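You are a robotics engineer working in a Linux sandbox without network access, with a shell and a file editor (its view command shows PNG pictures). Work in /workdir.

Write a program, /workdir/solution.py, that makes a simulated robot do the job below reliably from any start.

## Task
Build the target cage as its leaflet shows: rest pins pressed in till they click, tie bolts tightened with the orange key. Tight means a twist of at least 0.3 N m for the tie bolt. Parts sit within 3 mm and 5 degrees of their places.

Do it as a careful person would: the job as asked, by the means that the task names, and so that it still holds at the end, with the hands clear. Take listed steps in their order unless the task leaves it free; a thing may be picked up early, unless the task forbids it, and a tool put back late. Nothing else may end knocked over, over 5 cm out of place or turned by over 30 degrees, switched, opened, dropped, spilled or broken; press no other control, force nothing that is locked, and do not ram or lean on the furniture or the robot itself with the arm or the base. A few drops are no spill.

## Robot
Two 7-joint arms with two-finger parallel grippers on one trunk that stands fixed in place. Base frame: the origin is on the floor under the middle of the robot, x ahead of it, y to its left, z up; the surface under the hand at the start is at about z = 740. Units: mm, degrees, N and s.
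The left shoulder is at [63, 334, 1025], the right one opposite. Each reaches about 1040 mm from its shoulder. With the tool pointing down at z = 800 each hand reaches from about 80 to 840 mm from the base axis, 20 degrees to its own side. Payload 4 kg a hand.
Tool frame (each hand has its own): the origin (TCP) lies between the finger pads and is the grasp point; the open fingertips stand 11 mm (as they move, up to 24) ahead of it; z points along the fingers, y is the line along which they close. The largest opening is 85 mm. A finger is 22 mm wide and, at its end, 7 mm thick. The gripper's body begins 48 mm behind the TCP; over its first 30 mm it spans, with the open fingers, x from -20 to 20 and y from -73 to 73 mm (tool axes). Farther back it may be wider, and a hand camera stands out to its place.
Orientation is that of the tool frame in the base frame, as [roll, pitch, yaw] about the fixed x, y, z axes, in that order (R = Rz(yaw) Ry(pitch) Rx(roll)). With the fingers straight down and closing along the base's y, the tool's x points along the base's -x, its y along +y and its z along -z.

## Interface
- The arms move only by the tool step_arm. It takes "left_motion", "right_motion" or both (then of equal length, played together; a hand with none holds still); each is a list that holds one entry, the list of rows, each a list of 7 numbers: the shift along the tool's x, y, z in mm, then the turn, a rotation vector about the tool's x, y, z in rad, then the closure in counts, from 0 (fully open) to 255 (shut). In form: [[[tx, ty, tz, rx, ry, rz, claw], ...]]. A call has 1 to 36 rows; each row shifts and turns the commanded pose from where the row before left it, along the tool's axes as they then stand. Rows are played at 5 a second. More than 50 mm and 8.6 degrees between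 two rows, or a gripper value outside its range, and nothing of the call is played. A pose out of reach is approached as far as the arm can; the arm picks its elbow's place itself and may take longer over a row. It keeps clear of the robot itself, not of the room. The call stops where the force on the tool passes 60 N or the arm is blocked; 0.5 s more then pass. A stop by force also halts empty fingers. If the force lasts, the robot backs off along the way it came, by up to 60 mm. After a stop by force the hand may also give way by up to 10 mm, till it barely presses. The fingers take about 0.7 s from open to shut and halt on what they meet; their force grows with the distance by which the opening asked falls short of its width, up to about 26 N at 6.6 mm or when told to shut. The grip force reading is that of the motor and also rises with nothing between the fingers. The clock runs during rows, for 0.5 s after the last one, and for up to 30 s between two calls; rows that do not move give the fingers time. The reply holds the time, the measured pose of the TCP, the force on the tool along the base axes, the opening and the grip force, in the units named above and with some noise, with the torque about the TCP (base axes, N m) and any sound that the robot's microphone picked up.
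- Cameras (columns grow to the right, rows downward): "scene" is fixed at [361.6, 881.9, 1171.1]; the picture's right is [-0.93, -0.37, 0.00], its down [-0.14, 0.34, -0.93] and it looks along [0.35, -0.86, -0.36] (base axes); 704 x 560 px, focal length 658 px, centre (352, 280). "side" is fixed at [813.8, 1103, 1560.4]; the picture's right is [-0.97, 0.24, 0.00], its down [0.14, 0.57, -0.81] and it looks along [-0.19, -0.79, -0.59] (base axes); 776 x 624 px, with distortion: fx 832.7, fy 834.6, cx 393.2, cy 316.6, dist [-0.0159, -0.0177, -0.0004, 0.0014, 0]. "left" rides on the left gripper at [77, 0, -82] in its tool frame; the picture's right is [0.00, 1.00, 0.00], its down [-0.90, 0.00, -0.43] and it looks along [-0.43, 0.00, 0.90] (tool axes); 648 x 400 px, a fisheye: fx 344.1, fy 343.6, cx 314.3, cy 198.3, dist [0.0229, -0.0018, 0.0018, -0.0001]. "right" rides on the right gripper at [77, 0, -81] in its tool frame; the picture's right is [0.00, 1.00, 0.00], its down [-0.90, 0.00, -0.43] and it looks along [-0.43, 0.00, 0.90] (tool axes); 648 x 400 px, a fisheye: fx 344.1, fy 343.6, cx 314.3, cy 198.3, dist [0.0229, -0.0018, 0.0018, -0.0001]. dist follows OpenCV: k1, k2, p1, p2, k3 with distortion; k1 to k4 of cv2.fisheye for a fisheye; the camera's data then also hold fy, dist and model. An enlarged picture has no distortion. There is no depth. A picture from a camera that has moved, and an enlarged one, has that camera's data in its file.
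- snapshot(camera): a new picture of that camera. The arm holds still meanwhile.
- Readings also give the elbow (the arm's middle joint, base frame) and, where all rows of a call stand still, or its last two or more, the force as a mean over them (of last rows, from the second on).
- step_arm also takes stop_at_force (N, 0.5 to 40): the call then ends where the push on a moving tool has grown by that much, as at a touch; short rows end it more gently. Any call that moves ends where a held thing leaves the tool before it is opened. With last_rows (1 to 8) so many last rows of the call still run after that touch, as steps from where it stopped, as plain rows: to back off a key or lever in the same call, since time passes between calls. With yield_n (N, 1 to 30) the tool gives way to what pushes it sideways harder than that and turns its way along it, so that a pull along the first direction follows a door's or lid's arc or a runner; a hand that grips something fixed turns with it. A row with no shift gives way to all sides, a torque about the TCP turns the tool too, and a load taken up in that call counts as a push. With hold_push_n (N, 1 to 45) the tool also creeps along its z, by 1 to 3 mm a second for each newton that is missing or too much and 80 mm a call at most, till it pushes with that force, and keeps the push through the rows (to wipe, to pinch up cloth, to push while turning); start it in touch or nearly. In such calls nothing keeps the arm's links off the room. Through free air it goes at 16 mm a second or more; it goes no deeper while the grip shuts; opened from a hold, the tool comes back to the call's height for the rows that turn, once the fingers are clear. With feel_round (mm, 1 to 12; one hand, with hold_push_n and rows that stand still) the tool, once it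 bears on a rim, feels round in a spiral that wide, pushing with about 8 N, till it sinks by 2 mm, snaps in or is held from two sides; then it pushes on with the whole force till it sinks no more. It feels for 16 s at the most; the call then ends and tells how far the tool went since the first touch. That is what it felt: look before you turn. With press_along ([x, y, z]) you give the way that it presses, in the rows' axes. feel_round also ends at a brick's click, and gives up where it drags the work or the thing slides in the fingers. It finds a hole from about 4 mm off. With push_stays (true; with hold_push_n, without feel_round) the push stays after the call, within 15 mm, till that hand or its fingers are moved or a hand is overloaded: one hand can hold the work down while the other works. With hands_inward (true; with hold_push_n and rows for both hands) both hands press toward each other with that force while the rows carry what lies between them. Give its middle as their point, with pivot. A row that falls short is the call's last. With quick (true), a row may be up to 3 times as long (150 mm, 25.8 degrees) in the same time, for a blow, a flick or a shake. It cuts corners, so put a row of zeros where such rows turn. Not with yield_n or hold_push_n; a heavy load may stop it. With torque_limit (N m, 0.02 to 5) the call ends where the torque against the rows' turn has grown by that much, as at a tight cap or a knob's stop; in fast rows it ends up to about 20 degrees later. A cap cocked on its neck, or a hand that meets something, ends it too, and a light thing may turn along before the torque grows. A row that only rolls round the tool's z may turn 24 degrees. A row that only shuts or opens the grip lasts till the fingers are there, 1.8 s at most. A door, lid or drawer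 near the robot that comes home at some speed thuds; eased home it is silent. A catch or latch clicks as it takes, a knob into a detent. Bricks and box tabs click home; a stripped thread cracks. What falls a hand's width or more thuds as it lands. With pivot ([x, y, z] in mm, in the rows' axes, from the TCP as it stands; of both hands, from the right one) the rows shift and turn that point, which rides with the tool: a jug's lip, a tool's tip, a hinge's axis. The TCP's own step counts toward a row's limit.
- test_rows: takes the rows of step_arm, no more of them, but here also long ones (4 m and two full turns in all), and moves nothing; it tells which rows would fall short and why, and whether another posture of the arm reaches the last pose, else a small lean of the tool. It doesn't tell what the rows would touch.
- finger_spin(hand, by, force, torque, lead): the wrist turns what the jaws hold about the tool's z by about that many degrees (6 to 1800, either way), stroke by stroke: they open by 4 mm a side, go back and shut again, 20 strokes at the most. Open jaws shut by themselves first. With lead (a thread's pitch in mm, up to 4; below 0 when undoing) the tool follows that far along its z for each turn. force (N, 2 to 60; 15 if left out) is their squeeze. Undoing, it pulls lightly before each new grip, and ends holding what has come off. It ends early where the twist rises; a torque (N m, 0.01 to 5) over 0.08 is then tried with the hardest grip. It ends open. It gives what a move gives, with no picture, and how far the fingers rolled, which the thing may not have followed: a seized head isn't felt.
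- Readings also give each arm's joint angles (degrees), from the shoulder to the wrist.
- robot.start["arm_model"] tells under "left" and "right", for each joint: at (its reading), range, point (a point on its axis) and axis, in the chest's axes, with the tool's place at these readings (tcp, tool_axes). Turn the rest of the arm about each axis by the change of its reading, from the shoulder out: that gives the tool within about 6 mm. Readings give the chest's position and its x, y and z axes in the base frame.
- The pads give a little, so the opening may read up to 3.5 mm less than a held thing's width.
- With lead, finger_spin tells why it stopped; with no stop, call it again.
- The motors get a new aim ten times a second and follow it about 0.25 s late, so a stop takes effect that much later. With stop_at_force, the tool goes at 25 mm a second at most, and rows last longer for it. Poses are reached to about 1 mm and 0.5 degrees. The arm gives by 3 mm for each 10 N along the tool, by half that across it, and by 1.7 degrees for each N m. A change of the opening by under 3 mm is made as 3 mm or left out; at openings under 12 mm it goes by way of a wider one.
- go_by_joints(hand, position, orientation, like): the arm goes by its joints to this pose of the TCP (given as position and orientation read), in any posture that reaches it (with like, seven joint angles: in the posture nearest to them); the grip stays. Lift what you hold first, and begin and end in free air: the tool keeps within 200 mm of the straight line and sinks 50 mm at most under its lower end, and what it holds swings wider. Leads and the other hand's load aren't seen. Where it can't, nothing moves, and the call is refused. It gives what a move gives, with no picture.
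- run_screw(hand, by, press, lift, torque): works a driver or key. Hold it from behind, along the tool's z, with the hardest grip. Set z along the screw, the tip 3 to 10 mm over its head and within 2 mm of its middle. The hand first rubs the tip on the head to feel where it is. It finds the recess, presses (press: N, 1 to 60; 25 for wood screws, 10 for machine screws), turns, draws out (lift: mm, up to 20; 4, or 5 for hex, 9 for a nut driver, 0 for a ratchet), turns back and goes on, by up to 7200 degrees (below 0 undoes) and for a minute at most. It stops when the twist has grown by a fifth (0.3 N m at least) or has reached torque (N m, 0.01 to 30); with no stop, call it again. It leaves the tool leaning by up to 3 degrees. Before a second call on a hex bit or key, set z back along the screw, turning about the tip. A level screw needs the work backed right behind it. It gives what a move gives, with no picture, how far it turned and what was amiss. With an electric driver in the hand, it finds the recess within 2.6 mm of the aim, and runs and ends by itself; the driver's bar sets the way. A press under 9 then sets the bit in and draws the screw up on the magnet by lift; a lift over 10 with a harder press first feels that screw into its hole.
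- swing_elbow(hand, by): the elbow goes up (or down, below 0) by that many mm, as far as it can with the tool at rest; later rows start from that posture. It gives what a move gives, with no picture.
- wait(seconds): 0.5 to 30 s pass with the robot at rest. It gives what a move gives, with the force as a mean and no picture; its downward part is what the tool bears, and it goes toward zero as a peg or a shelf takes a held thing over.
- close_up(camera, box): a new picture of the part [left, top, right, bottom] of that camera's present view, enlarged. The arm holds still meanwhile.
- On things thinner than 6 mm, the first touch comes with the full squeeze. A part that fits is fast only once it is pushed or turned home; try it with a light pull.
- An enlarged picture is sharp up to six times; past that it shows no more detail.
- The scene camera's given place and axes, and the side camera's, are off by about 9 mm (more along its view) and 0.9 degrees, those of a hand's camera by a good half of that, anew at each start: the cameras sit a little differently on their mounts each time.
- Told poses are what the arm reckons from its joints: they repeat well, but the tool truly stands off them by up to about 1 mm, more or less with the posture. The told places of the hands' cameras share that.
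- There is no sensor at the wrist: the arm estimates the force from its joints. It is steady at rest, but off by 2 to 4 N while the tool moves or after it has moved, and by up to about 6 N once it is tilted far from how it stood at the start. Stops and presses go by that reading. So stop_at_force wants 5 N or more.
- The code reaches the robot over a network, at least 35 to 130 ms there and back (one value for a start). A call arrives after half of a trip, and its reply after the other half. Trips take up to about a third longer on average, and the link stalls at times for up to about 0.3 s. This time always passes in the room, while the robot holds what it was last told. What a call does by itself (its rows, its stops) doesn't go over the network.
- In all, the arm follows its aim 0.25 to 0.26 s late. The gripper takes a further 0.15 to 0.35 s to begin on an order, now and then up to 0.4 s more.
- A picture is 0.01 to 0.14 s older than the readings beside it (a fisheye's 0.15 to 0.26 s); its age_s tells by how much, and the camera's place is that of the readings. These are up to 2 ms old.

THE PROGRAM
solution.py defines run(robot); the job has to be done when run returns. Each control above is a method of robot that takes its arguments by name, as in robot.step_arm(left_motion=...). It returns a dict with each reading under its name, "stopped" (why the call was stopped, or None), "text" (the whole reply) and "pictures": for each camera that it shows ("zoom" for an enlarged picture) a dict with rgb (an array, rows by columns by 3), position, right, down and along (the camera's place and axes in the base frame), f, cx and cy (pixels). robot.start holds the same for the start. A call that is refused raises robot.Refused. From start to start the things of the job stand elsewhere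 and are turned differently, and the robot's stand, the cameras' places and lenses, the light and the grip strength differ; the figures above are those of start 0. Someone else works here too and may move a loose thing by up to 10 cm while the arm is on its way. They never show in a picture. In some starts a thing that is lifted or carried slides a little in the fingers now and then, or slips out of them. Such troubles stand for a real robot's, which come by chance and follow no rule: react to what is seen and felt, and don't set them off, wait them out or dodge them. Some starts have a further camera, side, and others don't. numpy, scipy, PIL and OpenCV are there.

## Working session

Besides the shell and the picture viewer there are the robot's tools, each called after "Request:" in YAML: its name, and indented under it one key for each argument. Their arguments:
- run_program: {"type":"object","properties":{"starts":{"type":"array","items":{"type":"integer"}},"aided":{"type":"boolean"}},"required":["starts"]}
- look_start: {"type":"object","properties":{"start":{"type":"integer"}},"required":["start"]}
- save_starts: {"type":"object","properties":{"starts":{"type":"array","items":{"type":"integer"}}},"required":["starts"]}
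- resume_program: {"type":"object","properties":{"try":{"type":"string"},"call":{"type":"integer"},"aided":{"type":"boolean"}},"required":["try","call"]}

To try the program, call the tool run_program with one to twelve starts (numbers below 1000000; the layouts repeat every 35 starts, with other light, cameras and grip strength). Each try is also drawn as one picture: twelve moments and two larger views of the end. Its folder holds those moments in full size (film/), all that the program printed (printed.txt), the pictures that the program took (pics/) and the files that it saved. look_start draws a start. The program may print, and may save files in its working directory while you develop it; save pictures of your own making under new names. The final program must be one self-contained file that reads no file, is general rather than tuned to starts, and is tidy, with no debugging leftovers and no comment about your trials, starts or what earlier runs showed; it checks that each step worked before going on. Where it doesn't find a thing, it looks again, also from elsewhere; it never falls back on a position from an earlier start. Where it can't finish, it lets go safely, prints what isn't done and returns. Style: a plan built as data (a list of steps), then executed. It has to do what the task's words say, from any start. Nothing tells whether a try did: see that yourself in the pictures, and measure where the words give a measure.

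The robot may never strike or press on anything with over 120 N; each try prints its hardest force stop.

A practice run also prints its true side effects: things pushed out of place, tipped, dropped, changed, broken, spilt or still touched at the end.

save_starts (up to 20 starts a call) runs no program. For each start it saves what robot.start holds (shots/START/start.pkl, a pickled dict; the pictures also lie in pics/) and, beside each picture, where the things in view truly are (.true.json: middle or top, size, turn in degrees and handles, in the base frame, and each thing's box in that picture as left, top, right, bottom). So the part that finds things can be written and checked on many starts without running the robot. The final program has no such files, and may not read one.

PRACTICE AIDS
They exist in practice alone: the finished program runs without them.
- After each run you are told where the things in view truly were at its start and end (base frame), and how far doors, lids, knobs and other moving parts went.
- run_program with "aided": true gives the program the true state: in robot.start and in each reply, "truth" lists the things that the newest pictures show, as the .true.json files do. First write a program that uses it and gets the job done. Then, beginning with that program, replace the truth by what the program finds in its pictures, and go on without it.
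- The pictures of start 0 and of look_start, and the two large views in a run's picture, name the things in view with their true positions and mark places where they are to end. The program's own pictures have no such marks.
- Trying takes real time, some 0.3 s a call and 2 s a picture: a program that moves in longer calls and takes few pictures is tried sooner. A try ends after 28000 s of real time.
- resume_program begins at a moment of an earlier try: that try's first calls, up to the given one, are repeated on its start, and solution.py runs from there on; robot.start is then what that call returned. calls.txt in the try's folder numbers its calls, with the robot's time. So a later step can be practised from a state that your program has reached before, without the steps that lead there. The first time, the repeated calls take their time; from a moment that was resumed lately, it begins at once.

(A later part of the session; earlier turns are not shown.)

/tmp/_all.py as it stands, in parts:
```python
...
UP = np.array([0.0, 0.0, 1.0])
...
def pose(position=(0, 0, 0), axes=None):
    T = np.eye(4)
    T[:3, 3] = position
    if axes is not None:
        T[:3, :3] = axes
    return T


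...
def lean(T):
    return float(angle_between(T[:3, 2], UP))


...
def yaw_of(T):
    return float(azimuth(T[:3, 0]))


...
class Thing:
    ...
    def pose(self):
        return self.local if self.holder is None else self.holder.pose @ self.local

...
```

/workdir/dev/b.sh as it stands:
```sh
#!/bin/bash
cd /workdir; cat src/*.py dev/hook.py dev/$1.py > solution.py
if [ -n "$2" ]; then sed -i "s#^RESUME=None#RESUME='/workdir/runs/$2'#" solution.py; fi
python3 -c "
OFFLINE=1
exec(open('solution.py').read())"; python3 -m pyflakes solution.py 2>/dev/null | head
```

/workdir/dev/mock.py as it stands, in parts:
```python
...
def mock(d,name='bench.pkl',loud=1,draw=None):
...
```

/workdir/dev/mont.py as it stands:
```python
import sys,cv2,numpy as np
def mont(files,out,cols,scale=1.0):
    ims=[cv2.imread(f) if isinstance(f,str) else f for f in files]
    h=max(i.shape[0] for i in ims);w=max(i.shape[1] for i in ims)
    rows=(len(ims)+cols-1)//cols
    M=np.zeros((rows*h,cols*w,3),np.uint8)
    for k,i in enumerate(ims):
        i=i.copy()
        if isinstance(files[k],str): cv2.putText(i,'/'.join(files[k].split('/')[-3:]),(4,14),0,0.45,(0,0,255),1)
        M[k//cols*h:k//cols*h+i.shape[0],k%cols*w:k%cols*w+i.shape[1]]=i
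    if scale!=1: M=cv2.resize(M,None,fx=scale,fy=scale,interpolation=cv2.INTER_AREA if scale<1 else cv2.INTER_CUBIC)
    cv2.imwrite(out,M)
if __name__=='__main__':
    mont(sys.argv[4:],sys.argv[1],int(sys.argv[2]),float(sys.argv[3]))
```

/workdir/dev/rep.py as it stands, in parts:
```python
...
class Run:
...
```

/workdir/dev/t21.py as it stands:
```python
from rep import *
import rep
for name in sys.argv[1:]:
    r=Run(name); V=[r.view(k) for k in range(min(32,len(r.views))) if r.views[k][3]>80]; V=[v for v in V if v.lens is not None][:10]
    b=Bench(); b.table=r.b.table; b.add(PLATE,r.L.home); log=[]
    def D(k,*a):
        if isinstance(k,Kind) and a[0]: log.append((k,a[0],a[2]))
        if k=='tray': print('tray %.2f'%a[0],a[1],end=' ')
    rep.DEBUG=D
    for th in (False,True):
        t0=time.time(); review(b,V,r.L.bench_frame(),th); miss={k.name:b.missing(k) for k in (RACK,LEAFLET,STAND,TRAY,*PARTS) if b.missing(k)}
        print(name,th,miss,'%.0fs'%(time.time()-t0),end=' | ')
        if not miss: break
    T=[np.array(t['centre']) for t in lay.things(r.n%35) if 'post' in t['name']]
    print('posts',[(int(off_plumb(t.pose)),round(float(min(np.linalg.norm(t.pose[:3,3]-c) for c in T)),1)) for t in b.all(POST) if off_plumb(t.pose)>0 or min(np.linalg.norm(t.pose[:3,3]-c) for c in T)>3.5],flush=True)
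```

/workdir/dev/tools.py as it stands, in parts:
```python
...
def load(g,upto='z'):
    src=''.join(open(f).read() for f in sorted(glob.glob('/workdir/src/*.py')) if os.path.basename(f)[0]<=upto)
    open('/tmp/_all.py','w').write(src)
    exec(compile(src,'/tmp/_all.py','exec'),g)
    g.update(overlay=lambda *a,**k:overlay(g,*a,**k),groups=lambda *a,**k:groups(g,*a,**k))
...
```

```bash
cd /workdir; cut -c1-170 /tmp/m1 | grep -v "^  "; echo; cut -c1-170 /tmp/m2 | grep -v "^  "; cat dev/mock.py
```

```text
019_start42 ok moves 23 slides [] [] worst 1.9 cpu 13 slowest 4
019_start24 ok moves 23 slides [[-209, -15, 30], [209, 15, -30]] ['slide', 'slide'] worst 2.3 cpu 28 slowest 3
019_start3 ok moves 21 slides [[-205, -44, 0], [205, 44, 0]] ['slide', 'slide'] worst 1.4 cpu 14 slowest 3
019_start1 ok moves 21 slides [[-183, -67, 0], [183, 67, 0]] ['slide', 'slide'] worst 3.0 cpu 35 slowest 7
018_start0 ok moves 21 slides [[-106, 56, 0], [106, -56, 0]] ['slide', 'slide'] worst 2.6 cpu 29 slowest 7
020_start2 ok moves 22 slides [[-147, -31, 0], [147, 31, 0]] ['slide', 'slide'] worst 2.5 cpu 17 slowest 5
020_start5 ok moves 22 slides [[-103, 22, 0], [103, -22, 0]] ['slide', 'slide'] worst 2.2 cpu 15 slowest 4
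020_start6 ok moves 22 slides [[-73, 16, 0], [73, -16, 0]] ['slide', 'slide'] worst 1.7 cpu 15 slowest 3

020_start9 ok moves 20 slides [[-66, -35, 0], [66, 35, 0]] ['slide', 'slide'] worst 1.4 cpu 13 slowest 4
020_start12 ok moves 21 slides [] [] worst 1.9 cpu 16 slowest 3
020_start15 ok moves 21 slides [[-141, -51, 0], [141, 51, 0]] ['slide', 'slide'] worst 1.9 cpu 13 slowest 4
020_start17 ok moves 22 slides [[-132, 28, 0], [132, -28, 0]] ['slide', 'slide'] worst 1.8 cpu 17 slowest 4
020_start18 ok moves 21 slides [[-132, -28, 0], [132, 28, 0]] ['slide', 'slide'] worst 1.9 cpu 14 slowest 3
020_start20 ok moves 20 slides [[-141, -51, 0], [141, 51, 0]] ['slide', 'slide'] worst 2.2 cpu 13 slowest 3
Traceback (most recent call last):
AttributeError: 'NoneType' object has no attribute 'eye'
"""Planner mock: no vision, no physics."""
from rep import *
import rep,sys,time
class MockRobot:
    class Refused(Exception): pass
def _play(self,poses,opening=None,**k):
    self.asked_opening=self.asked_opening if opening is None else opening
    self.aim=poses[-1]; R=self.reading=dict(self.reading)
    R[self.name+'_position']=self.aim[:3,3]-self.offset; R[self.name+'_orientation']=Rotation.from_matrix(self.aim[:3,:3]).as_euler('xyz',degrees=True)
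    R[self.name+'_joint angles']=[0,22,0,83,0,85,-self.side*wrap(tool_angles(self.aim)[0]-azimuth(self.aim[:3,3]-self.shoulder))]
    R[self.name+'_grip_width']=self.asked_opening if self.asked_opening else self.mock_width; R['stopped']=None
    return True
Arm.play=_play; Arm.can_follow=lambda s,p:True; Arm.swing_to=lambda s,g:s.play([g]); Arm.look=lambda s,p=None:None
class Mock(Fitter):
    def study(s,arm,points,holder,without): return [None],np.eye(4) if holder is None else holder.pose
    def grasp(s,move):
        arm,thing=move.arm,move.thing
        s.go(arm,hover_over(thing.kind,thing.pose,move.take),move.opening); arm.mock_width=move.hold.grip.width
        arm.play([move.take],SHUT); arm.load,arm.held=thing,move.hold.held(thing.pose,move.take); s.focus=thing.pose[:3,3]
        s.note=f'{thing.kind.name} {arm.name[0]} {thing.pose[:2,3].round()} lean {off_plumb(thing.pose):.0f} tilt {move.hold.tilt:.0f} w {move.hold.grip.width:.0f}+{move.opening-move.hold.grip.width:.0f} cost {move.cost:.1f}'
        return True
    def lower(s,arm,tool,entry,clicks): arm.play([tool]); return True
    def inspect(s,arm,thing,local):
        thing.seated=thing.holder is s.bench.the(PLATE); s.n+=1
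        if s.loud>1 or (s.loud and not thing.seated): print('   ',s.note,'->',thing.holder.kind.name if thing.holder else 'table',thing.pose[:2,3].round())
        s.costs.append(float(s.note.split()[-1]))
    def snatch(s,move):
        import phys
        arm,th=move.arm,move.thing; s.acts.append('draw' if distance(move.take,move.put)>1 else 'snatch'); arm.mock_width=move.hold.grip.width
        if s.loud: print('    SNATCH',th.kind.name,th.pose[:3,3].round(),move.cost)
        s.shown.append((th.pose.copy(),[(move.take,move.opening),(move.put,move.hold.grip.width)]))
        Fitter.snatch(s,move); s.bench.things.append(th); s.is_sure=True
        th.pose=shifted(laid_flat(th.kind,th.pose),(0,0,0)); th.pose=raised(th.pose,entry_depth(s.bench.relief([th]),th.kind,raised(th.pose,-60))-59); phys.drop(s.bench,th,np.zeros(3),np.random.default_rng(0),0); s.free_hand(arm)
    def shove(s,move):
        import phys
        arm,th=move.arm,move.thing; s.acts.append('shove'); arm.mock_width=0
        if s.loud: print('    SHOVE',th.kind.name,th.pose[:3,3].round(),(move.put-move.take)[:3,3].round(),move.cost)
        s.shown.append((th.pose.copy(),[(move.take,0),(move.put,0)]))
        Fitter.shove(s,move); s.bench.things.append(th); s.is_sure=True
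        if phys.shove(s.bench,th,[move.take,move.put],0): s.acts[-1]+='!'
        s.free_hand(arm)
    def turn_key(s,arm,bolt):
        top=bolt.pose[:3,3]; tool=tool_pose((0,0,0),azimuth(top-arm.shoulder)); s.go(arm,shifted(tool,top+UP*14-carry(tool@arm.held,KEY_TIP))); bolt.tight=True
        if s.loud>1: print('    tight',arm.name,key_strains(arm,top[None]))
    def slide_cage(s,goals,without=()):
        a=s.bench.the(PLATE).pose
        if not Fitter.slide_cage(s,goals,without): return False
        s.acts.append('slide'); d=(twist_between(a,s.bench.the(PLATE).pose)[[0,1,5]]*(1,1,57.3)).round().astype(int); s.slides.append(d.tolist())
        if s.loud: print('    slide',d,s.note)
        for th in without: import phys; phys.drop(s.bench,th,np.zeros(3),np.random.default_rng(0),0)
        return True
    def take_stock(s): s.is_sure=True
    def open_cage(s,th):
        r=Fitter.open_cage(s,th)
        if r: s.acts.append('un')
        return r
rep.check_fixture=lambda *a:True
def mock(d,name='bench.pkl',loud=1,draw=None):
    d=sorted(glob.glob(f'/workdir/runs/{d}'))[0]
    if name=='first': name=min(glob.glob('ck*.pkl',root_dir=d),key=lambda f:int(f[2:-4]))
    m=restore(d+'/'+name,MockRobot(),Mock); m.loud,m.n,m.slides,m.costs,m.bad_takes,m.acts,m.shown=loud,0,[],[],[],[],[]; rep.DEBUG=None
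    for a in m.arms: a.load=None; a.mock_width=20; a.rest=tool_pose(a.shoulder+(360,302*a.side,55),40*a.side); a.play([a.rest],85); a.held=np.eye(4)
    for t in m.bench.loose():
        sunk=m.bench.table-carry(t.pose,t.kind.shape.hull)[:,2].min()
        if t.holder is None and sunk>-3: t.pose=raised(t.pose,sunk)
    plan=make_plan(m); t=time.process_time(); res='ok'; slow=0
    try:
        while step:=next((s for s in plan if not s.is_done()),None):
            if not step.moves_left: raise Trouble('loops')
            step.moves_left-=1; t1=time.process_time(); step.advance(); slow=max(slow,time.process_time()-t1)
    except Trouble as e: res=f'FAIL {step.title}: {e}'
    print(os.path.basename(d),res,'moves',m.n,'slides',m.slides,m.acts,'worst %.1f'%max(m.costs,default=0),'cpu %.0f slowest %.0f'%(time.process_time()-t,slow),flush=True)
    return m
def plan_view(m,tools=(),sc=1.1):
    b=m.bench; c=m.home[:3,3]; im=np.full((int(560*sc),int(860*sc),3),255,np.uint8)
    px=lambda P:np.c_[(430-(P[:,1]-c[1]-50))*sc,(260-(P[:,0]-c[0]))*sc].astype(np.int32)
    for t in sorted(b.things,key=lambda t:t.pose[2,3]):
        for k in t.kind.shape.corners: cv2.polylines(im,[cv2.convexHull(px(carry(t.pose,k)))],True,(0,0,0) if t.kind.grips else (160,160,160),1)
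    for T,w in tools:
        for k in hand_shape(round(w)).corners: cv2.polylines(im,[cv2.convexHull(px(carry(T,k)))],True,(0,0,255),1)
    return im
if __name__=='__main__':
    sys.modules['mock']=sys.modules['__main__']
    ims=[plan_view(mock(d,'first',loud=int(sys.argv[1])),sc=0.75) for d in sys.argv[2:]]
    mont(ims,'/workdir/v/a.png',3,.7)
```

```bash
cd /workdir/dev; sed -i 's/^rep.check_fixture=lambda \*a:True/rep.check_fixture=lambda *a:True\n_ff=rep.free_fit\nrep.free_fit=lambda b,k,T,v,s: Fit(T,1,1,99,99) if v is None else _ff(b,k,T,v,s)/' mock.py; cat rep.py | head -20; (python3 mock.py 2 020_start28 > /tmp/m1 2>&1 & python3 mock.py 1 020_start33 >/tmp/m2 2>&1; wait); cut -c1-170 /tmp/m1 /tmp/m2
```

```text
from tools import *
import lay
OFFLINE=1
load(globals(),'zz'); exec(open('/workdir/dev/hook.py').read())
import json,types,time
from PIL import Image
def pic(f):
    d=json.load(open(f[:-4]+'.json')); d['rgb']=np.array(Image.open(f).convert('RGB')); return d
class Run:
    def __init__(s,d,name='bench.pkl'):
        s.d=sorted(glob.glob(f'/workdir/runs/{d}'+('' if 'start' in d else '*')))[0]; s.n=int(s.d.split('start')[1])
        s.L=restore(s.d+'/'+name,None,Fitter); s.b=s.L.bench; s.arms={a.name:a for a in s.L.arms}
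        st=[f for f in (s.d+'/bench.pkl',) if os.path.exists(f)]
        if st and name!='bench.pkl': restore(st[0],None,Lookout)
        s.views=list(_ST['views'])
        fs=[f for f in sorted(glob.glob(s.d+'/pics/*.png'),key=lambda f:int(os.path.basename(f).split('_')[0])) if not os.path.basename(f).startswith('000')]
        s.files=[None]*(len(s.views)-len(fs))+fs
    def view(s,k):
        name,cam,tool,op,c=s.views[k]; p=pic(s.files[k]); v=View(p,cam,[(hand_shape(round(op)),tool)]); v.rgb=p['rgb']; v.tool=tool; v.arm=s.arms[name]; return v
    def show(s,ks,cols=2,scale=1,out='/workdir/v/a.png',more=(),things=True):
    rest pin r [ 543. -243.] lean 0 tilt 20 w 14+12 cost 0.1 -> plate [710.  10.]
    rest pin r [ 542. -199.] lean 0 tilt 15 w 14+12 cost 0.0 -> plate [688. -28.]
    rest pin r [ 541. -155.] lean 0 tilt 20 w 14+12 cost 0.1 -> plate [677.  39.]
    short bar r [581.  95.] lean 0 tilt 25 w 24+12 cost 0.2 -> table [554. 227.]
    slide [-19  -5   0] rest pin r [710.  10.] lean 0 tilt 20 w 14+12 cost 1.1
    post r [651. 146.] lean 0 tilt 25 w 22+12 cost 0.1 -> plate [723. -71.]
    post r [737. 150.] lean 0 tilt 35 w 22+12 cost 1.1 -> plate [697.  87.]
    post r [489. 148.] lean 0 tilt 10 w 22+12 cost 0.0 -> plate [652. -83.]
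    post r [727. 254.] lean 0 tilt 55 w 22+12 cost 1.2 -> plate [626.  75.]
    long bar r [474. -37.] lean 0 tilt 20 w 24+6 cost 2.4 -> plate [710.   8.]
    long bar r [520.  21.] lean 0 tilt 20 w 24+12 cost 0.1 -> plate [639.  -4.]
    post r [611. 303.] lean 0 tilt 35 w 22+12 cost 1.0 -> plate [723. -71.]
    post r [487. 278.] lean 0 tilt 25 w 22+12 cost 0.3 -> plate [697.  87.]
    SNATCH post [684. 304. 760.] 1.8410154467844506
    post r [675. 242.] lean 90 tilt 25 w 25+12 cost 0.8 -> table [495. -38.]
    post r [495. -38.] lean 90 tilt -25 w 25+12 cost 1.5 -> plate [652. -83.]
020_start28 FAIL stand an upper post (4 of 4): there is no way to bring a post to its place moves 14 slides [[-19, -5, 0]] ['slide', 'snatch'] worst 2.4 cpu 29 slowest 4
    key l [ 568. -102.] lean 1 tilt 0 w 16+12 cost 1.2 -> rack [ 568. -102.]
    slide [-66  35   0] long bar l [603.  98.] lean 0 tilt 10 w 24+12 cost 1.6
    key l [ 568. -102.] lean 0 tilt 0 w 16+12 cost 1.1 -> rack [ 568. -102.]
    slide [ 66 -35   0] long bar l [536. 133.] lean 0 tilt 10 w 24+12 cost 1.6
020_start33 ok moves 21 slides [[-66, 35, 0], [66, -35, 0]] ['slide', 'slide'] worst 1.5 cpu 13 slowest 4
```

```bash
cd /workdir/dev; ls ../runs | grep -E "start(28|63|98)$"; grep -n "def load" -A8 tools.py; (python3 mock.py 1 $(ls ../runs | grep -E "start63$" | tail -1) > /tmp/m1 2>&1 & python3 mock.py 1 $(ls ../runs | grep -E "start28$" | tail -1) >/tmp/m2 2>&1; wait); cut -c1-170 /tmp/m1 /tmp/m2
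```

```text
014_start28
020_start28
023_start63
6:def load(g,upto='z'):
7-    src=''.join(open(f).read() for f in sorted(glob.glob('/workdir/src/*.py')) if os.path.basename(f)[0]<=upto)
8-    open('/tmp/_all.py','w').write(src)
9-    exec(compile(src,'/tmp/_all.py','exec'),g)
10-    g.update(overlay=lambda *a,**k:overlay(g,*a,**k),groups=lambda *a,**k:groups(g,*a,**k))
11-def pk(f): return pickle.load(open(f,'rb'))
12-def overlay(g,view,items,screens=(),scale=1,im=None):
13-    if im is None:
14-        im=np.ascontiguousarray(view.rgb[...,::-1].astype(np.uint8))
Traceback (most recent call last):
  File "/workdir/dev/mock.py", line 86, in <module>
    ims=[plan_view(mock(d,'first',loud=int(sys.argv[1])),sc=0.75) for d in sys.argv[2:]]
                   ~~~~^^^^^^^^^^^^^^^^^^^^^^^^^^^^^^^^^
  File "/workdir/dev/mock.py", line 62, in mock
    if name=='first': name=min(glob.glob('ck*.pkl',root_dir=d),key=lambda f:int(f[2:-4]))
                           ~~~^^^^^^^^^^^^^^^^^^^^^^^^^^^^^^^^^^^^^^^^^^^^^^^^^^^^^^^^^^^
ValueError: min() iterable argument is empty
    short bar r [581.  95.] lean 0 tilt 25 w 24+12 cost 0.2 -> table [554. 227.]
    slide [-19  -5   0] rest pin r [710.  10.] lean 0 tilt 20 w 14+12 cost 1.1
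    SNATCH post [684. 304. 760.] 1.8410154467844506
    post r [675. 242.] lean 90 tilt 25 w 25+12 cost 0.8 -> table [495. -38.]
020_start28 FAIL stand an upper post (4 of 4): there is no way to bring a post to its place moves 14 slides [[-19, -5, 0]] ['slide', 'snatch'] worst 2.4 cpu 26 slowest 4
```

```bash
cd /workdir; ls runs/023_start63 | head; grep -E "STEP|take|TROUBLE|dislodge|slide|review" runs/023_start63/log.txt | cut -c1-170 | head -70; echo ------; grep -E "TROUBLE|dislodge|review|tray" runs/020_start28/log.txt | cut -c1-170 | head
```

```text
bench.pkl
calls.txt
film
film.png
log.txt
pics
printed.txt
solution.py
[ 196|  19|t109|c74|v19] review 10 False {'post': 1}
[ 288|  55|t109|c74|v19] review 10 True {'post': 1}
[ 383|  95|t157|c88|v23] review 14 True {'post': 1}
[ 485| 134|t220|c105|v27] review 18 True {'post': 1}
[ 550| 171|t256|c111|v29] review 20 True {'post': 1}
------
[ 315|  23|t148|c104|v34] review 10 False {'post': 1}
[ 338|  47|t148|c104|v34] review 10 True {'post': 1}
[ 406|  61|t189|c116|v38] review 14 True {}
```

```bash
cd /workdir; ls runs | tr '\n' ' '; echo; tail -5 runs/023_start63/log.txt | cut -c1-200; cat runs/023_start63/printed.txt | tail; tail -5 runs/020_start28/log.txt | cut -c1-200; df -h . | tail -1
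```

```text
003_start0 004_start0 005_start0 005_start7 005_start8 006_start7 007_start7 008_start7 009_start7 010_start7 011_start42 011_start7 012_start42 013_start42 014_start0 014_start10 014_start12 014_start13 014_start17 014_start2 014_start24 014_start26 014_start28 014_start33 014_start34 014_start5 015_start24 016_start24 017_start1 018_start0 018_start1 018_start24 018_start3 019_start1 019_start24 019_start3 019_start42 020_start12 020_start15 020_start17 020_start18 020_start2 020_start20 020_start25 020_start28 020_start33 020_start5 020_start6 020_start9 021_start0 021_start1 021_start12 021_start24 021_start3 021_start33 021_start7 021_start9 022_start1 023_start35 023_start36 023_start37 023_start38 023_start44 023_start52 023_start59 023_start63 023_start68 023_start69 024_start10 024_start11 024_start13 024_start14 024_start16 024_start19 024_start21 024_start22 024_start23 024_start26 024_start4 024_start8 025_start10 025_start11 025_start16 025_start22 025_start27 025_start29 025_start30 025_start31 025_start32 025_start40 025_start47 025_start49 
[ 422|  95|t198|c97|v25] unwind right [-1.3, 34.8, 73.8, 73.6, 146.8, -94.6, -151.0] [422.79, -635.94, 1079.63]
[ 485| 134|t220|c105|v27] review 18 True {'post': 1}
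[ 550| 171|t256|c111|v29] review 20 True {'post': 1}
[ 550| 171|t256|c111|v29] GIVE UP not to be found: post
[ 550| 171|t256|c111|v29] end
[ 550| 171|t256|c111|v29] GIVE UP not to be found: post
[ 550| 171|t256|c111|v29] end
[ 315|  23|t148|c104|v34] review 10 False {'post': 1}
[ 338|  47|t148|c104|v34] review 10 True {'post': 1}
[ 406|  61|t189|c116|v38] review 14 True {}
[ 444|  62|t214|c125|v41] seat right [0.1, -0.2, -0.1] [-0.01, 0.01, -0.1] plate [694.0, 7.0, 753.7] -80.6 0.1 off [0.0, 0.0, 0.0] [0.3, 0.6, 0.4]
[ 444|  62|t214|c125|v41] end
/dev/vda        252G  6.8G   75G   9% /
```

```bash
cd /workdir; for r in runs/023_*; do echo $r $(tail -1 $r/log.txt | cut -c1-60) $(grep -c "GIVE UP" $r/log.txt); done; cd dev; python3 mock.py 1 020_start28 | cut -c1-150; python3 - <<'EOF'
from rep import *
r=Run('020_start28')
for t in r.b.things: print(t.kind.name, t.pose[:3,3].round(), round(yaw_of(t.pose)), round(lean(t.pose)), t.holder and t.holder.kind.name)
EOF
ls ../shots | head -50 | tr '\n' ' '
```

```text
runs/023_start35 [3320| 84|t1549|c799|v196] end 1
runs/023_start36 [1821| 137|t1081|c808|v218] end 1
runs/023_start37 [1846| 107|t996|c698|v180] end 1
runs/023_start38 [8249| 104|t3094|c897|v212] end 1
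runs/023_start44 [4366| 98|t2056|c707|v172] end 1
runs/023_start52 [ 502| 179|t279|c113|v29] end 1
runs/023_start59 [1671| 226|t954|c620|v158] end 1
runs/023_start63 [ 550| 171|t256|c111|v29] end 1
runs/023_start68 [2991| 232|t1505|c857|v208] end 1
runs/023_start69 [ 902| 58|t574|c422|v113] end 1
    short bar r [581.  95.] lean 0 tilt 25 w 24+12 cost 0.2 -> table [554. 227.]
    slide [-19  -5   0] rest pin r [710.  10.] lean 0 tilt 20 w 14+12 cost 1.1
    SNATCH post [684. 304. 760.] 1.8410154467844506
    post r [675. 242.] lean 90 tilt 25 w 25+12 cost 0.8 -> table [495. -38.]
020_start28 FAIL stand an upper post (4 of 4): there is no way to bring a post to its place moves 14 slides [[-19, -5, 0]] ['slide', 'snatch'] worst 2
plate [694.   7. 754.] -81 0 None
rack [ 612. -198.  770.] 1 0 None
leaflet [797.  13. 740.] -91 0 None
post stand [640. 225. 752.] 0 0 None
key [ 612. -198.  829.] 91 1 rack
rest pin [ 543. -243.  803.] 1 0 rack
rest pin [ 542. -199.  803.] 1 0 rack
rest pin [ 541. -155.  803.] 1 0 rack
tie bolt [ 693. -228.  885.] -2 0 rack
tie bolt [ 691. -164.  885.] 0 0 rack
tie bolt [ 753. -227.  885.] 3 0 rack
tie bolt [ 751. -162.  885.] 0 0 rack
post [727. 254. 774.] 31 0 post stand
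long bar [520.  21. 748.] 90 0 None
long bar [474. -37. 748.] 89 0 None
short bar [581. -51. 748.] 87 0 None
short bar [581.  95. 748.] 105 0 None
post [489. 148. 769.] 3 0 None
post [487. 278. 769.] 95 0 None
post [737. 150. 769.] 127 0 None
post [830. 338. 769.] 5 0 None
post [651. 146. 769.] -13 0 None
post [611. 303. 769.] 127 0 None
post [684. 304. 760.] -145 64 None
0 1 10 11 12 13 14 15 16 17 18 19 2 20 21 22 23 24 25 26 27 28 29 3 30 31 32 33 34 4 5 6 7 8 9 
```

Request:
look_start:
  start: 28

```text
t: 0.0
left_position: [501.8, 305.8, 1030.9]
left_orientation: [-179.9, 0.0, 180.0]
left_force: [0.0, 0.0, 0.0]
left_torque: [0.0, 0.0, 0.0]
left_grip_width: 85.2
left_finger_force: 0.2
left_joint angles: [-33.9, 30.5, -60.2, 84.4, 26.5, 80.3, 152.8]
left_elbow: [227.9, 453.1, 1389.9]
right_position: [515.6, -171.5, 1029.5]
right_orientation: [-180.0, 0.0, -180.0]
right_force: [0.0, 0.0, 0.0]
right_torque: [0.0, 0.0, 0.0]
right_grip_width: 85.2
right_finger_force: 0.0
right_joint angles: [-7.6, 31.5, -46.0, 76.7, 22.4, 81.0, 142.4]
right_elbow: [272.8, -365.9, 1386.1]
chest position: [0.2, -0.0, 1024.7]
chest axes: [[1.0, -0.0002, 0.0], [0.0002, 1.0, 0.0], [0.0, 0.0, 1.0]]
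pictures: runs/026_start28/pics/000_scene.png, runs/026_start28/pics/000_right.png, runs/026_start28/pics/000_left.png, runs/026_start28/pics/000_side.png
```

View /workdir/runs/026_start28/pics/000_side.png

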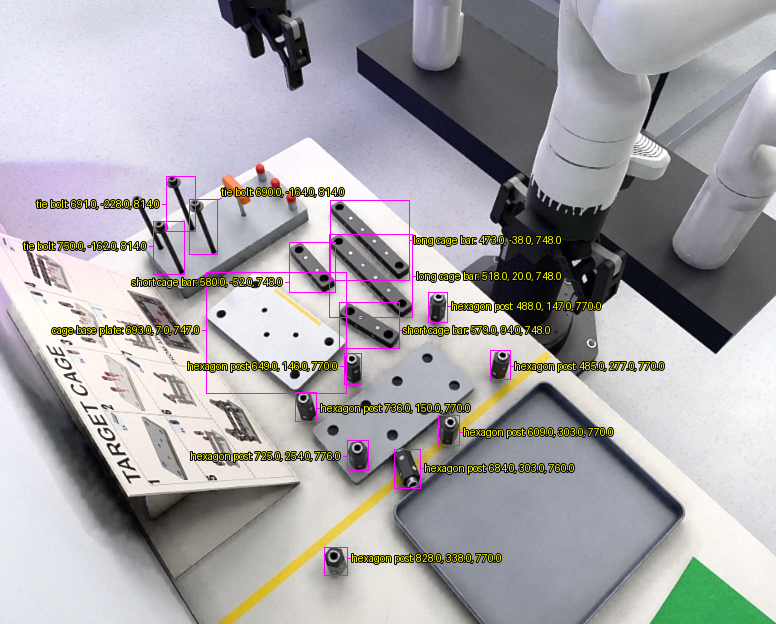

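```bash
cd /workdir; python3 - <<'EOF'
import json,glob
seen={}
for f in glob.glob('shots/28/pics/*.true.json'):
    d=json.load(open(f)); 
    for t in (d['things'] if isinstance(d,dict) else d): seen[(t['name'],tuple(round(x) for x in t.get('centre',t.get('top'))))]=t
for k,t in sorted(seen.items()): print(k,t.get('yaw'),t.get('tilt'),t.get('size'))
EOF
for r in runs/023_*; do echo $r; grep -E "GIVE UP" $r/log.txt | cut -c1-200; done
```

```text
('cage base plate', (693, 7, 747)) -81.0 0 [200.0, 110.0, 14.0]
('hexagon post', (485, 277, 770)) -23.0 0 [25.0, 22.0, 59.0]
('hexagon post', (488, 147, 770)) 4.0 0 [25.0, 22.0, 59.0]
('hexagon post', (609, 303, 770)) 12.0 0 [25.0, 22.0, 59.0]
('hexagon post', (649, 146, 770)) 107.0 0 [25.0, 22.0, 59.0]
('hexagon post', (684, 303, 760)) -18.0 69 [25.0, 22.0, 59.0]
('hexagon post', (725, 254, 776)) -90.0 0 [25.0, 22.0, 59.0]
('hexagon post', (736, 150, 770)) 129.0 0 [25.0, 22.0, 59.0]
('hexagon post', (828, 338, 770)) 9.0 0 [25.0, 22.0, 59.0]
('long cage bar', (473, -38, 748)) -91.0 0 [186.0, 24.0, 16.0]
('long cage bar', (518, 20, 748)) -90.0 0 [186.0, 24.0, 16.0]
('short cage bar', (579, 94, 748)) -75.0 0 [98.0, 24.0, 16.0]
('short cage bar', (580, -52, 748)) 88.0 0 [98.0, 24.0, 16.0]
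('tie bolt', (690, -164, 814)) -89.0 0 [21.0, 21.0, 141.0]
('tie bolt', (691, -228, 814)) -89.0 0 [21.0, 21.0, 141.0]
('tie bolt', (750, -162, 814)) -89.0 0 [21.0, 21.0, 141.0]
runs/023_start35
[3320|  84|t1549|c799|v196] GIVE UP put the key back fails again and again
runs/023_start36
[1821| 137|t1081|c808|v218] GIVE UP dev stop
runs/023_start37
[1846| 107|t996|c698|v180] GIVE UP dev stop
runs/023_start38
[8249| 104|t3094|c897|v212] GIVE UP tighten the tie bolt at -80, -36 fails again and again
runs/023_start44
[4366|  98|t2056|c707|v172] GIVE UP tighten the tie bolt at -80, 36 fails again and again
runs/023_start52
[ 502| 179|t279|c113|v29] GIVE UP not to be found: post
runs/023_start59
[1671| 226|t954|c620|v158] GIVE UP not to be found: tie bolt
runs/023_start63
[ 550| 171|t256|c111|v29] GIVE UP not to be found: post
runs/023_start68
[2991| 232|t1505|c857|v208] GIVE UP not to be found: key
runs/023_start69
[ 902|  58|t574|c422|v113] GIVE UP leaflet step 5: the post at 80, -36 on the plate fails again and again
```

```bash
cd /workdir/dev; grep -E "seat|sight" ../runs/020_start28/log.txt ../runs/023_start63/log.txt | cut -c1-190; cat > t92.py <<'EOF'
import mock,sys
from mock import *
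_r=mock.restore
def restore2(*a):
    m=_r(*a); print([a.name for a in m.usable]); m.usable=m.arms; return m
mock.restore=restore2
for d in sys.argv[1:]: mock.mock(d,'first',2)
EOF
python3 t92.py 020_start28 | cut -c1-150
```

```text
../runs/020_start28/log.txt:[  93|   4|t42|c22|v4] seat right [-1.7, 1.7, -4.7] [0.25, 0.05, -0.07] plate [694.1, 7.2, 753.6] -80.8 0.09 off [0.0, 0.0, 0.0] [0.4, 0.6, 0.6, 0.6, 0.2]
../runs/020_start28/log.txt:[ 444|  62|t214|c125|v41] seat right [0.1, -0.2, -0.1] [-0.01, 0.01, -0.1] plate [694.0, 7.0, 753.7] -80.6 0.1 off [0.0, 0.0, 0.0] [0.3, 0.6, 0.4]
../runs/023_start63/log.txt:[  55|   3|t35|c20|v4] seat right [-0.9, 4.0, -5.7] [0.12, -0.29, -0.11] plate [692.7, 6.9, 754.3] -80.1 0.07 off [0.0, 0.0, 0.0] [0.8, 0.6, 0.7, 0.4, 0.8]
../runs/023_start63/log.txt:[  92|   5|t56|c38|v9] seat left [-1.5, 5.2, -7.6] [0.13, 0.16, 0.1] plate [692.3, 8.0, 754.5] -81.0 0.09 off [0.0, 0.0, 0.0] [0.6, 0.4, 0.7, 0.7, 0.7]Traceback (most recent call last):
  File "/workdir/dev/t92.py", line 3, in <module>
    _r=mock.restore
       ^^^^^^^^^^^^
AttributeError: 'function' object has no attribute 'restore'
```

```bash
cd /workdir/dev; cat > t92.py <<'EOF'
import sys
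from mock import *
M=sys.modules['mock']
_r=M.restore
def restore2(*a):
    m=_r(*a); print([a.name for a in m.usable]); m.usable=m.arms; return m
M.restore=restore2
for d in sys.argv[1:]: M.mock(d,'first',2)
EOF
python3 t92.py 020_start28 | cut -c1-150; python3 t21.py 023_start63 023_start52 | cut -c1-200
```

```text
['right']
    rest pin r [ 543. -243.] lean 0 tilt 20 w 14+12 cost 0.1 -> plate [710.  10.]
    rest pin r [ 542. -199.] lean 0 tilt 15 w 14+12 cost 0.0 -> plate [688. -28.]
    rest pin r [ 541. -155.] lean 0 tilt 20 w 14+12 cost 0.1 -> plate [677.  39.]
    post r [487. 278.] lean 0 tilt 25 w 22+12 cost 0.2 -> plate [743. -66.]
    post r [489. 148.] lean 0 tilt 25 w 22+12 cost 0.2 -> plate [717.  92.]
    post r [651. 146.] lean 0 tilt 25 w 22+12 cost 0.1 -> plate [672. -78.]
    post l [611. 303.] lean 0 tilt 10 w 22+12 cost 0.5 -> plate [646.  80.]
    long bar l [474. -37.] lean 0 tilt 25 w 24+6 cost 2.0 -> plate [730.  13.]
    long bar l [520.  21.] lean 0 tilt 20 w 24+12 cost 0.1 -> plate [659.   1.]
    post l [684. 304.] lean 64 tilt -10 w 22+12 cost 0.8 -> plate [743. -66.]
    post l [727. 254.] lean 0 tilt 20 w 22+12 cost 0.0 -> plate [717.  92.]
    post l [737. 150.] lean 0 tilt 25 w 22+12 cost 0.1 -> plate [672. -78.]
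    post l [830. 338.] lean 0 tilt 25 w 22+12 cost 0.1 -> plate [646.  80.]
    short bar l [581.  95.] lean 0 tilt 25 w 24+12 cost 0.6 -> plate [707. -72.]
    short bar l [581. -51.] lean 0 tilt 15 w 24+12 cost 0.3 -> plate [681.  86.]
    tie bolt r [ 693. -228.] lean 0 tilt 25 w 13+12 cost 1.0 -> plate [743. -66.]
    tie bolt r [ 753. -227.] lean 0 tilt 35 w 13+12 cost 1.1 -> plate [717.  92.]
    tie bolt r [ 751. -162.] lean 0 tilt 25 w 13+12 cost 0.1 -> plate [672. -78.]
    tie bolt r [ 691. -164.] lean 0 tilt 25 w 13+12 cost 0.3 -> plate [646.  80.]
    slide [-195  -14    0] long bar r [659.   1.] lean 0 tilt 20 w 24+12 cost 1.9
    tight right [0.]
    tight right [0.26]
    tight right [0.]
    tight right [0.01]
    key r [ 612. -198.] lean 1 tilt 0 w 16+12 cost 0.1 -> rack [ 612. -198.]
    slide [195  14   0] long bar r [464. -12.] lean 0 tilt 20 w 24+12 cost 1.9
020_start28 ok moves 20 slides [[-195, -14, 0], [195, 14, 0]] ['slide', 'slide'] worst 2.0 cpu 15 slowest 4
tray 0.87 436 [  18|  18|t256|c111|v29] review 10 False {'post': 1}
023_start63 False {'post': 1} 17s | [  28|  29|t256|c111|v29] review 10 True {}
023_start63 True {} 11s | posts [(0, 1.2), (70, 1.7)]
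tray 0.90 454 [  44|  44|t279|c113|v29] review 10 False {'post': 2}
023_start52 False {'post': 2} 15s | [  58|  58|t279|c113|v29] review 10 True {}
023_start52 True {} 14s | posts [(89, 1.0), (66, 3.5), (62, 0.8)]
```

```bash
cd /workdir; dev/b.sh e9; tail -15 solution.py
```

```text
            if d is not None: o.__dict__.update(d)
            return o
    d,st=U(open(name,'rb')).load(); b=cls.__new__(cls); b.__dict__.update(d); b.efforts={}; b.__dict__.pop('seats',0); b.__dict__.setdefault('is_sure',True); b.bench.__dict__.setdefault('border',ConvexHull(np.vstack(b.bench.ground)[:,:2]).equations if getattr(b.bench,'ground',0) else None); _ST.update(st); return b
def run(robot):
    robot=_Spy(robot)
    b=restore(RESUME,robot,Fitter) if RESUME else Fitter(robot)
    if RESUME: _ST['troubles']=0
    try:
        left=execute(b,make_plan(b))
        if left: say('GIVE UP',left[0].title,loud=True)
        b.withdraw()
    except Trouble as t: say('GIVE UP',t,loud=True)
    finally: dump(b,'bench.pkl'); say('end',loud=True)
RESUME=None
MAXT=14
```

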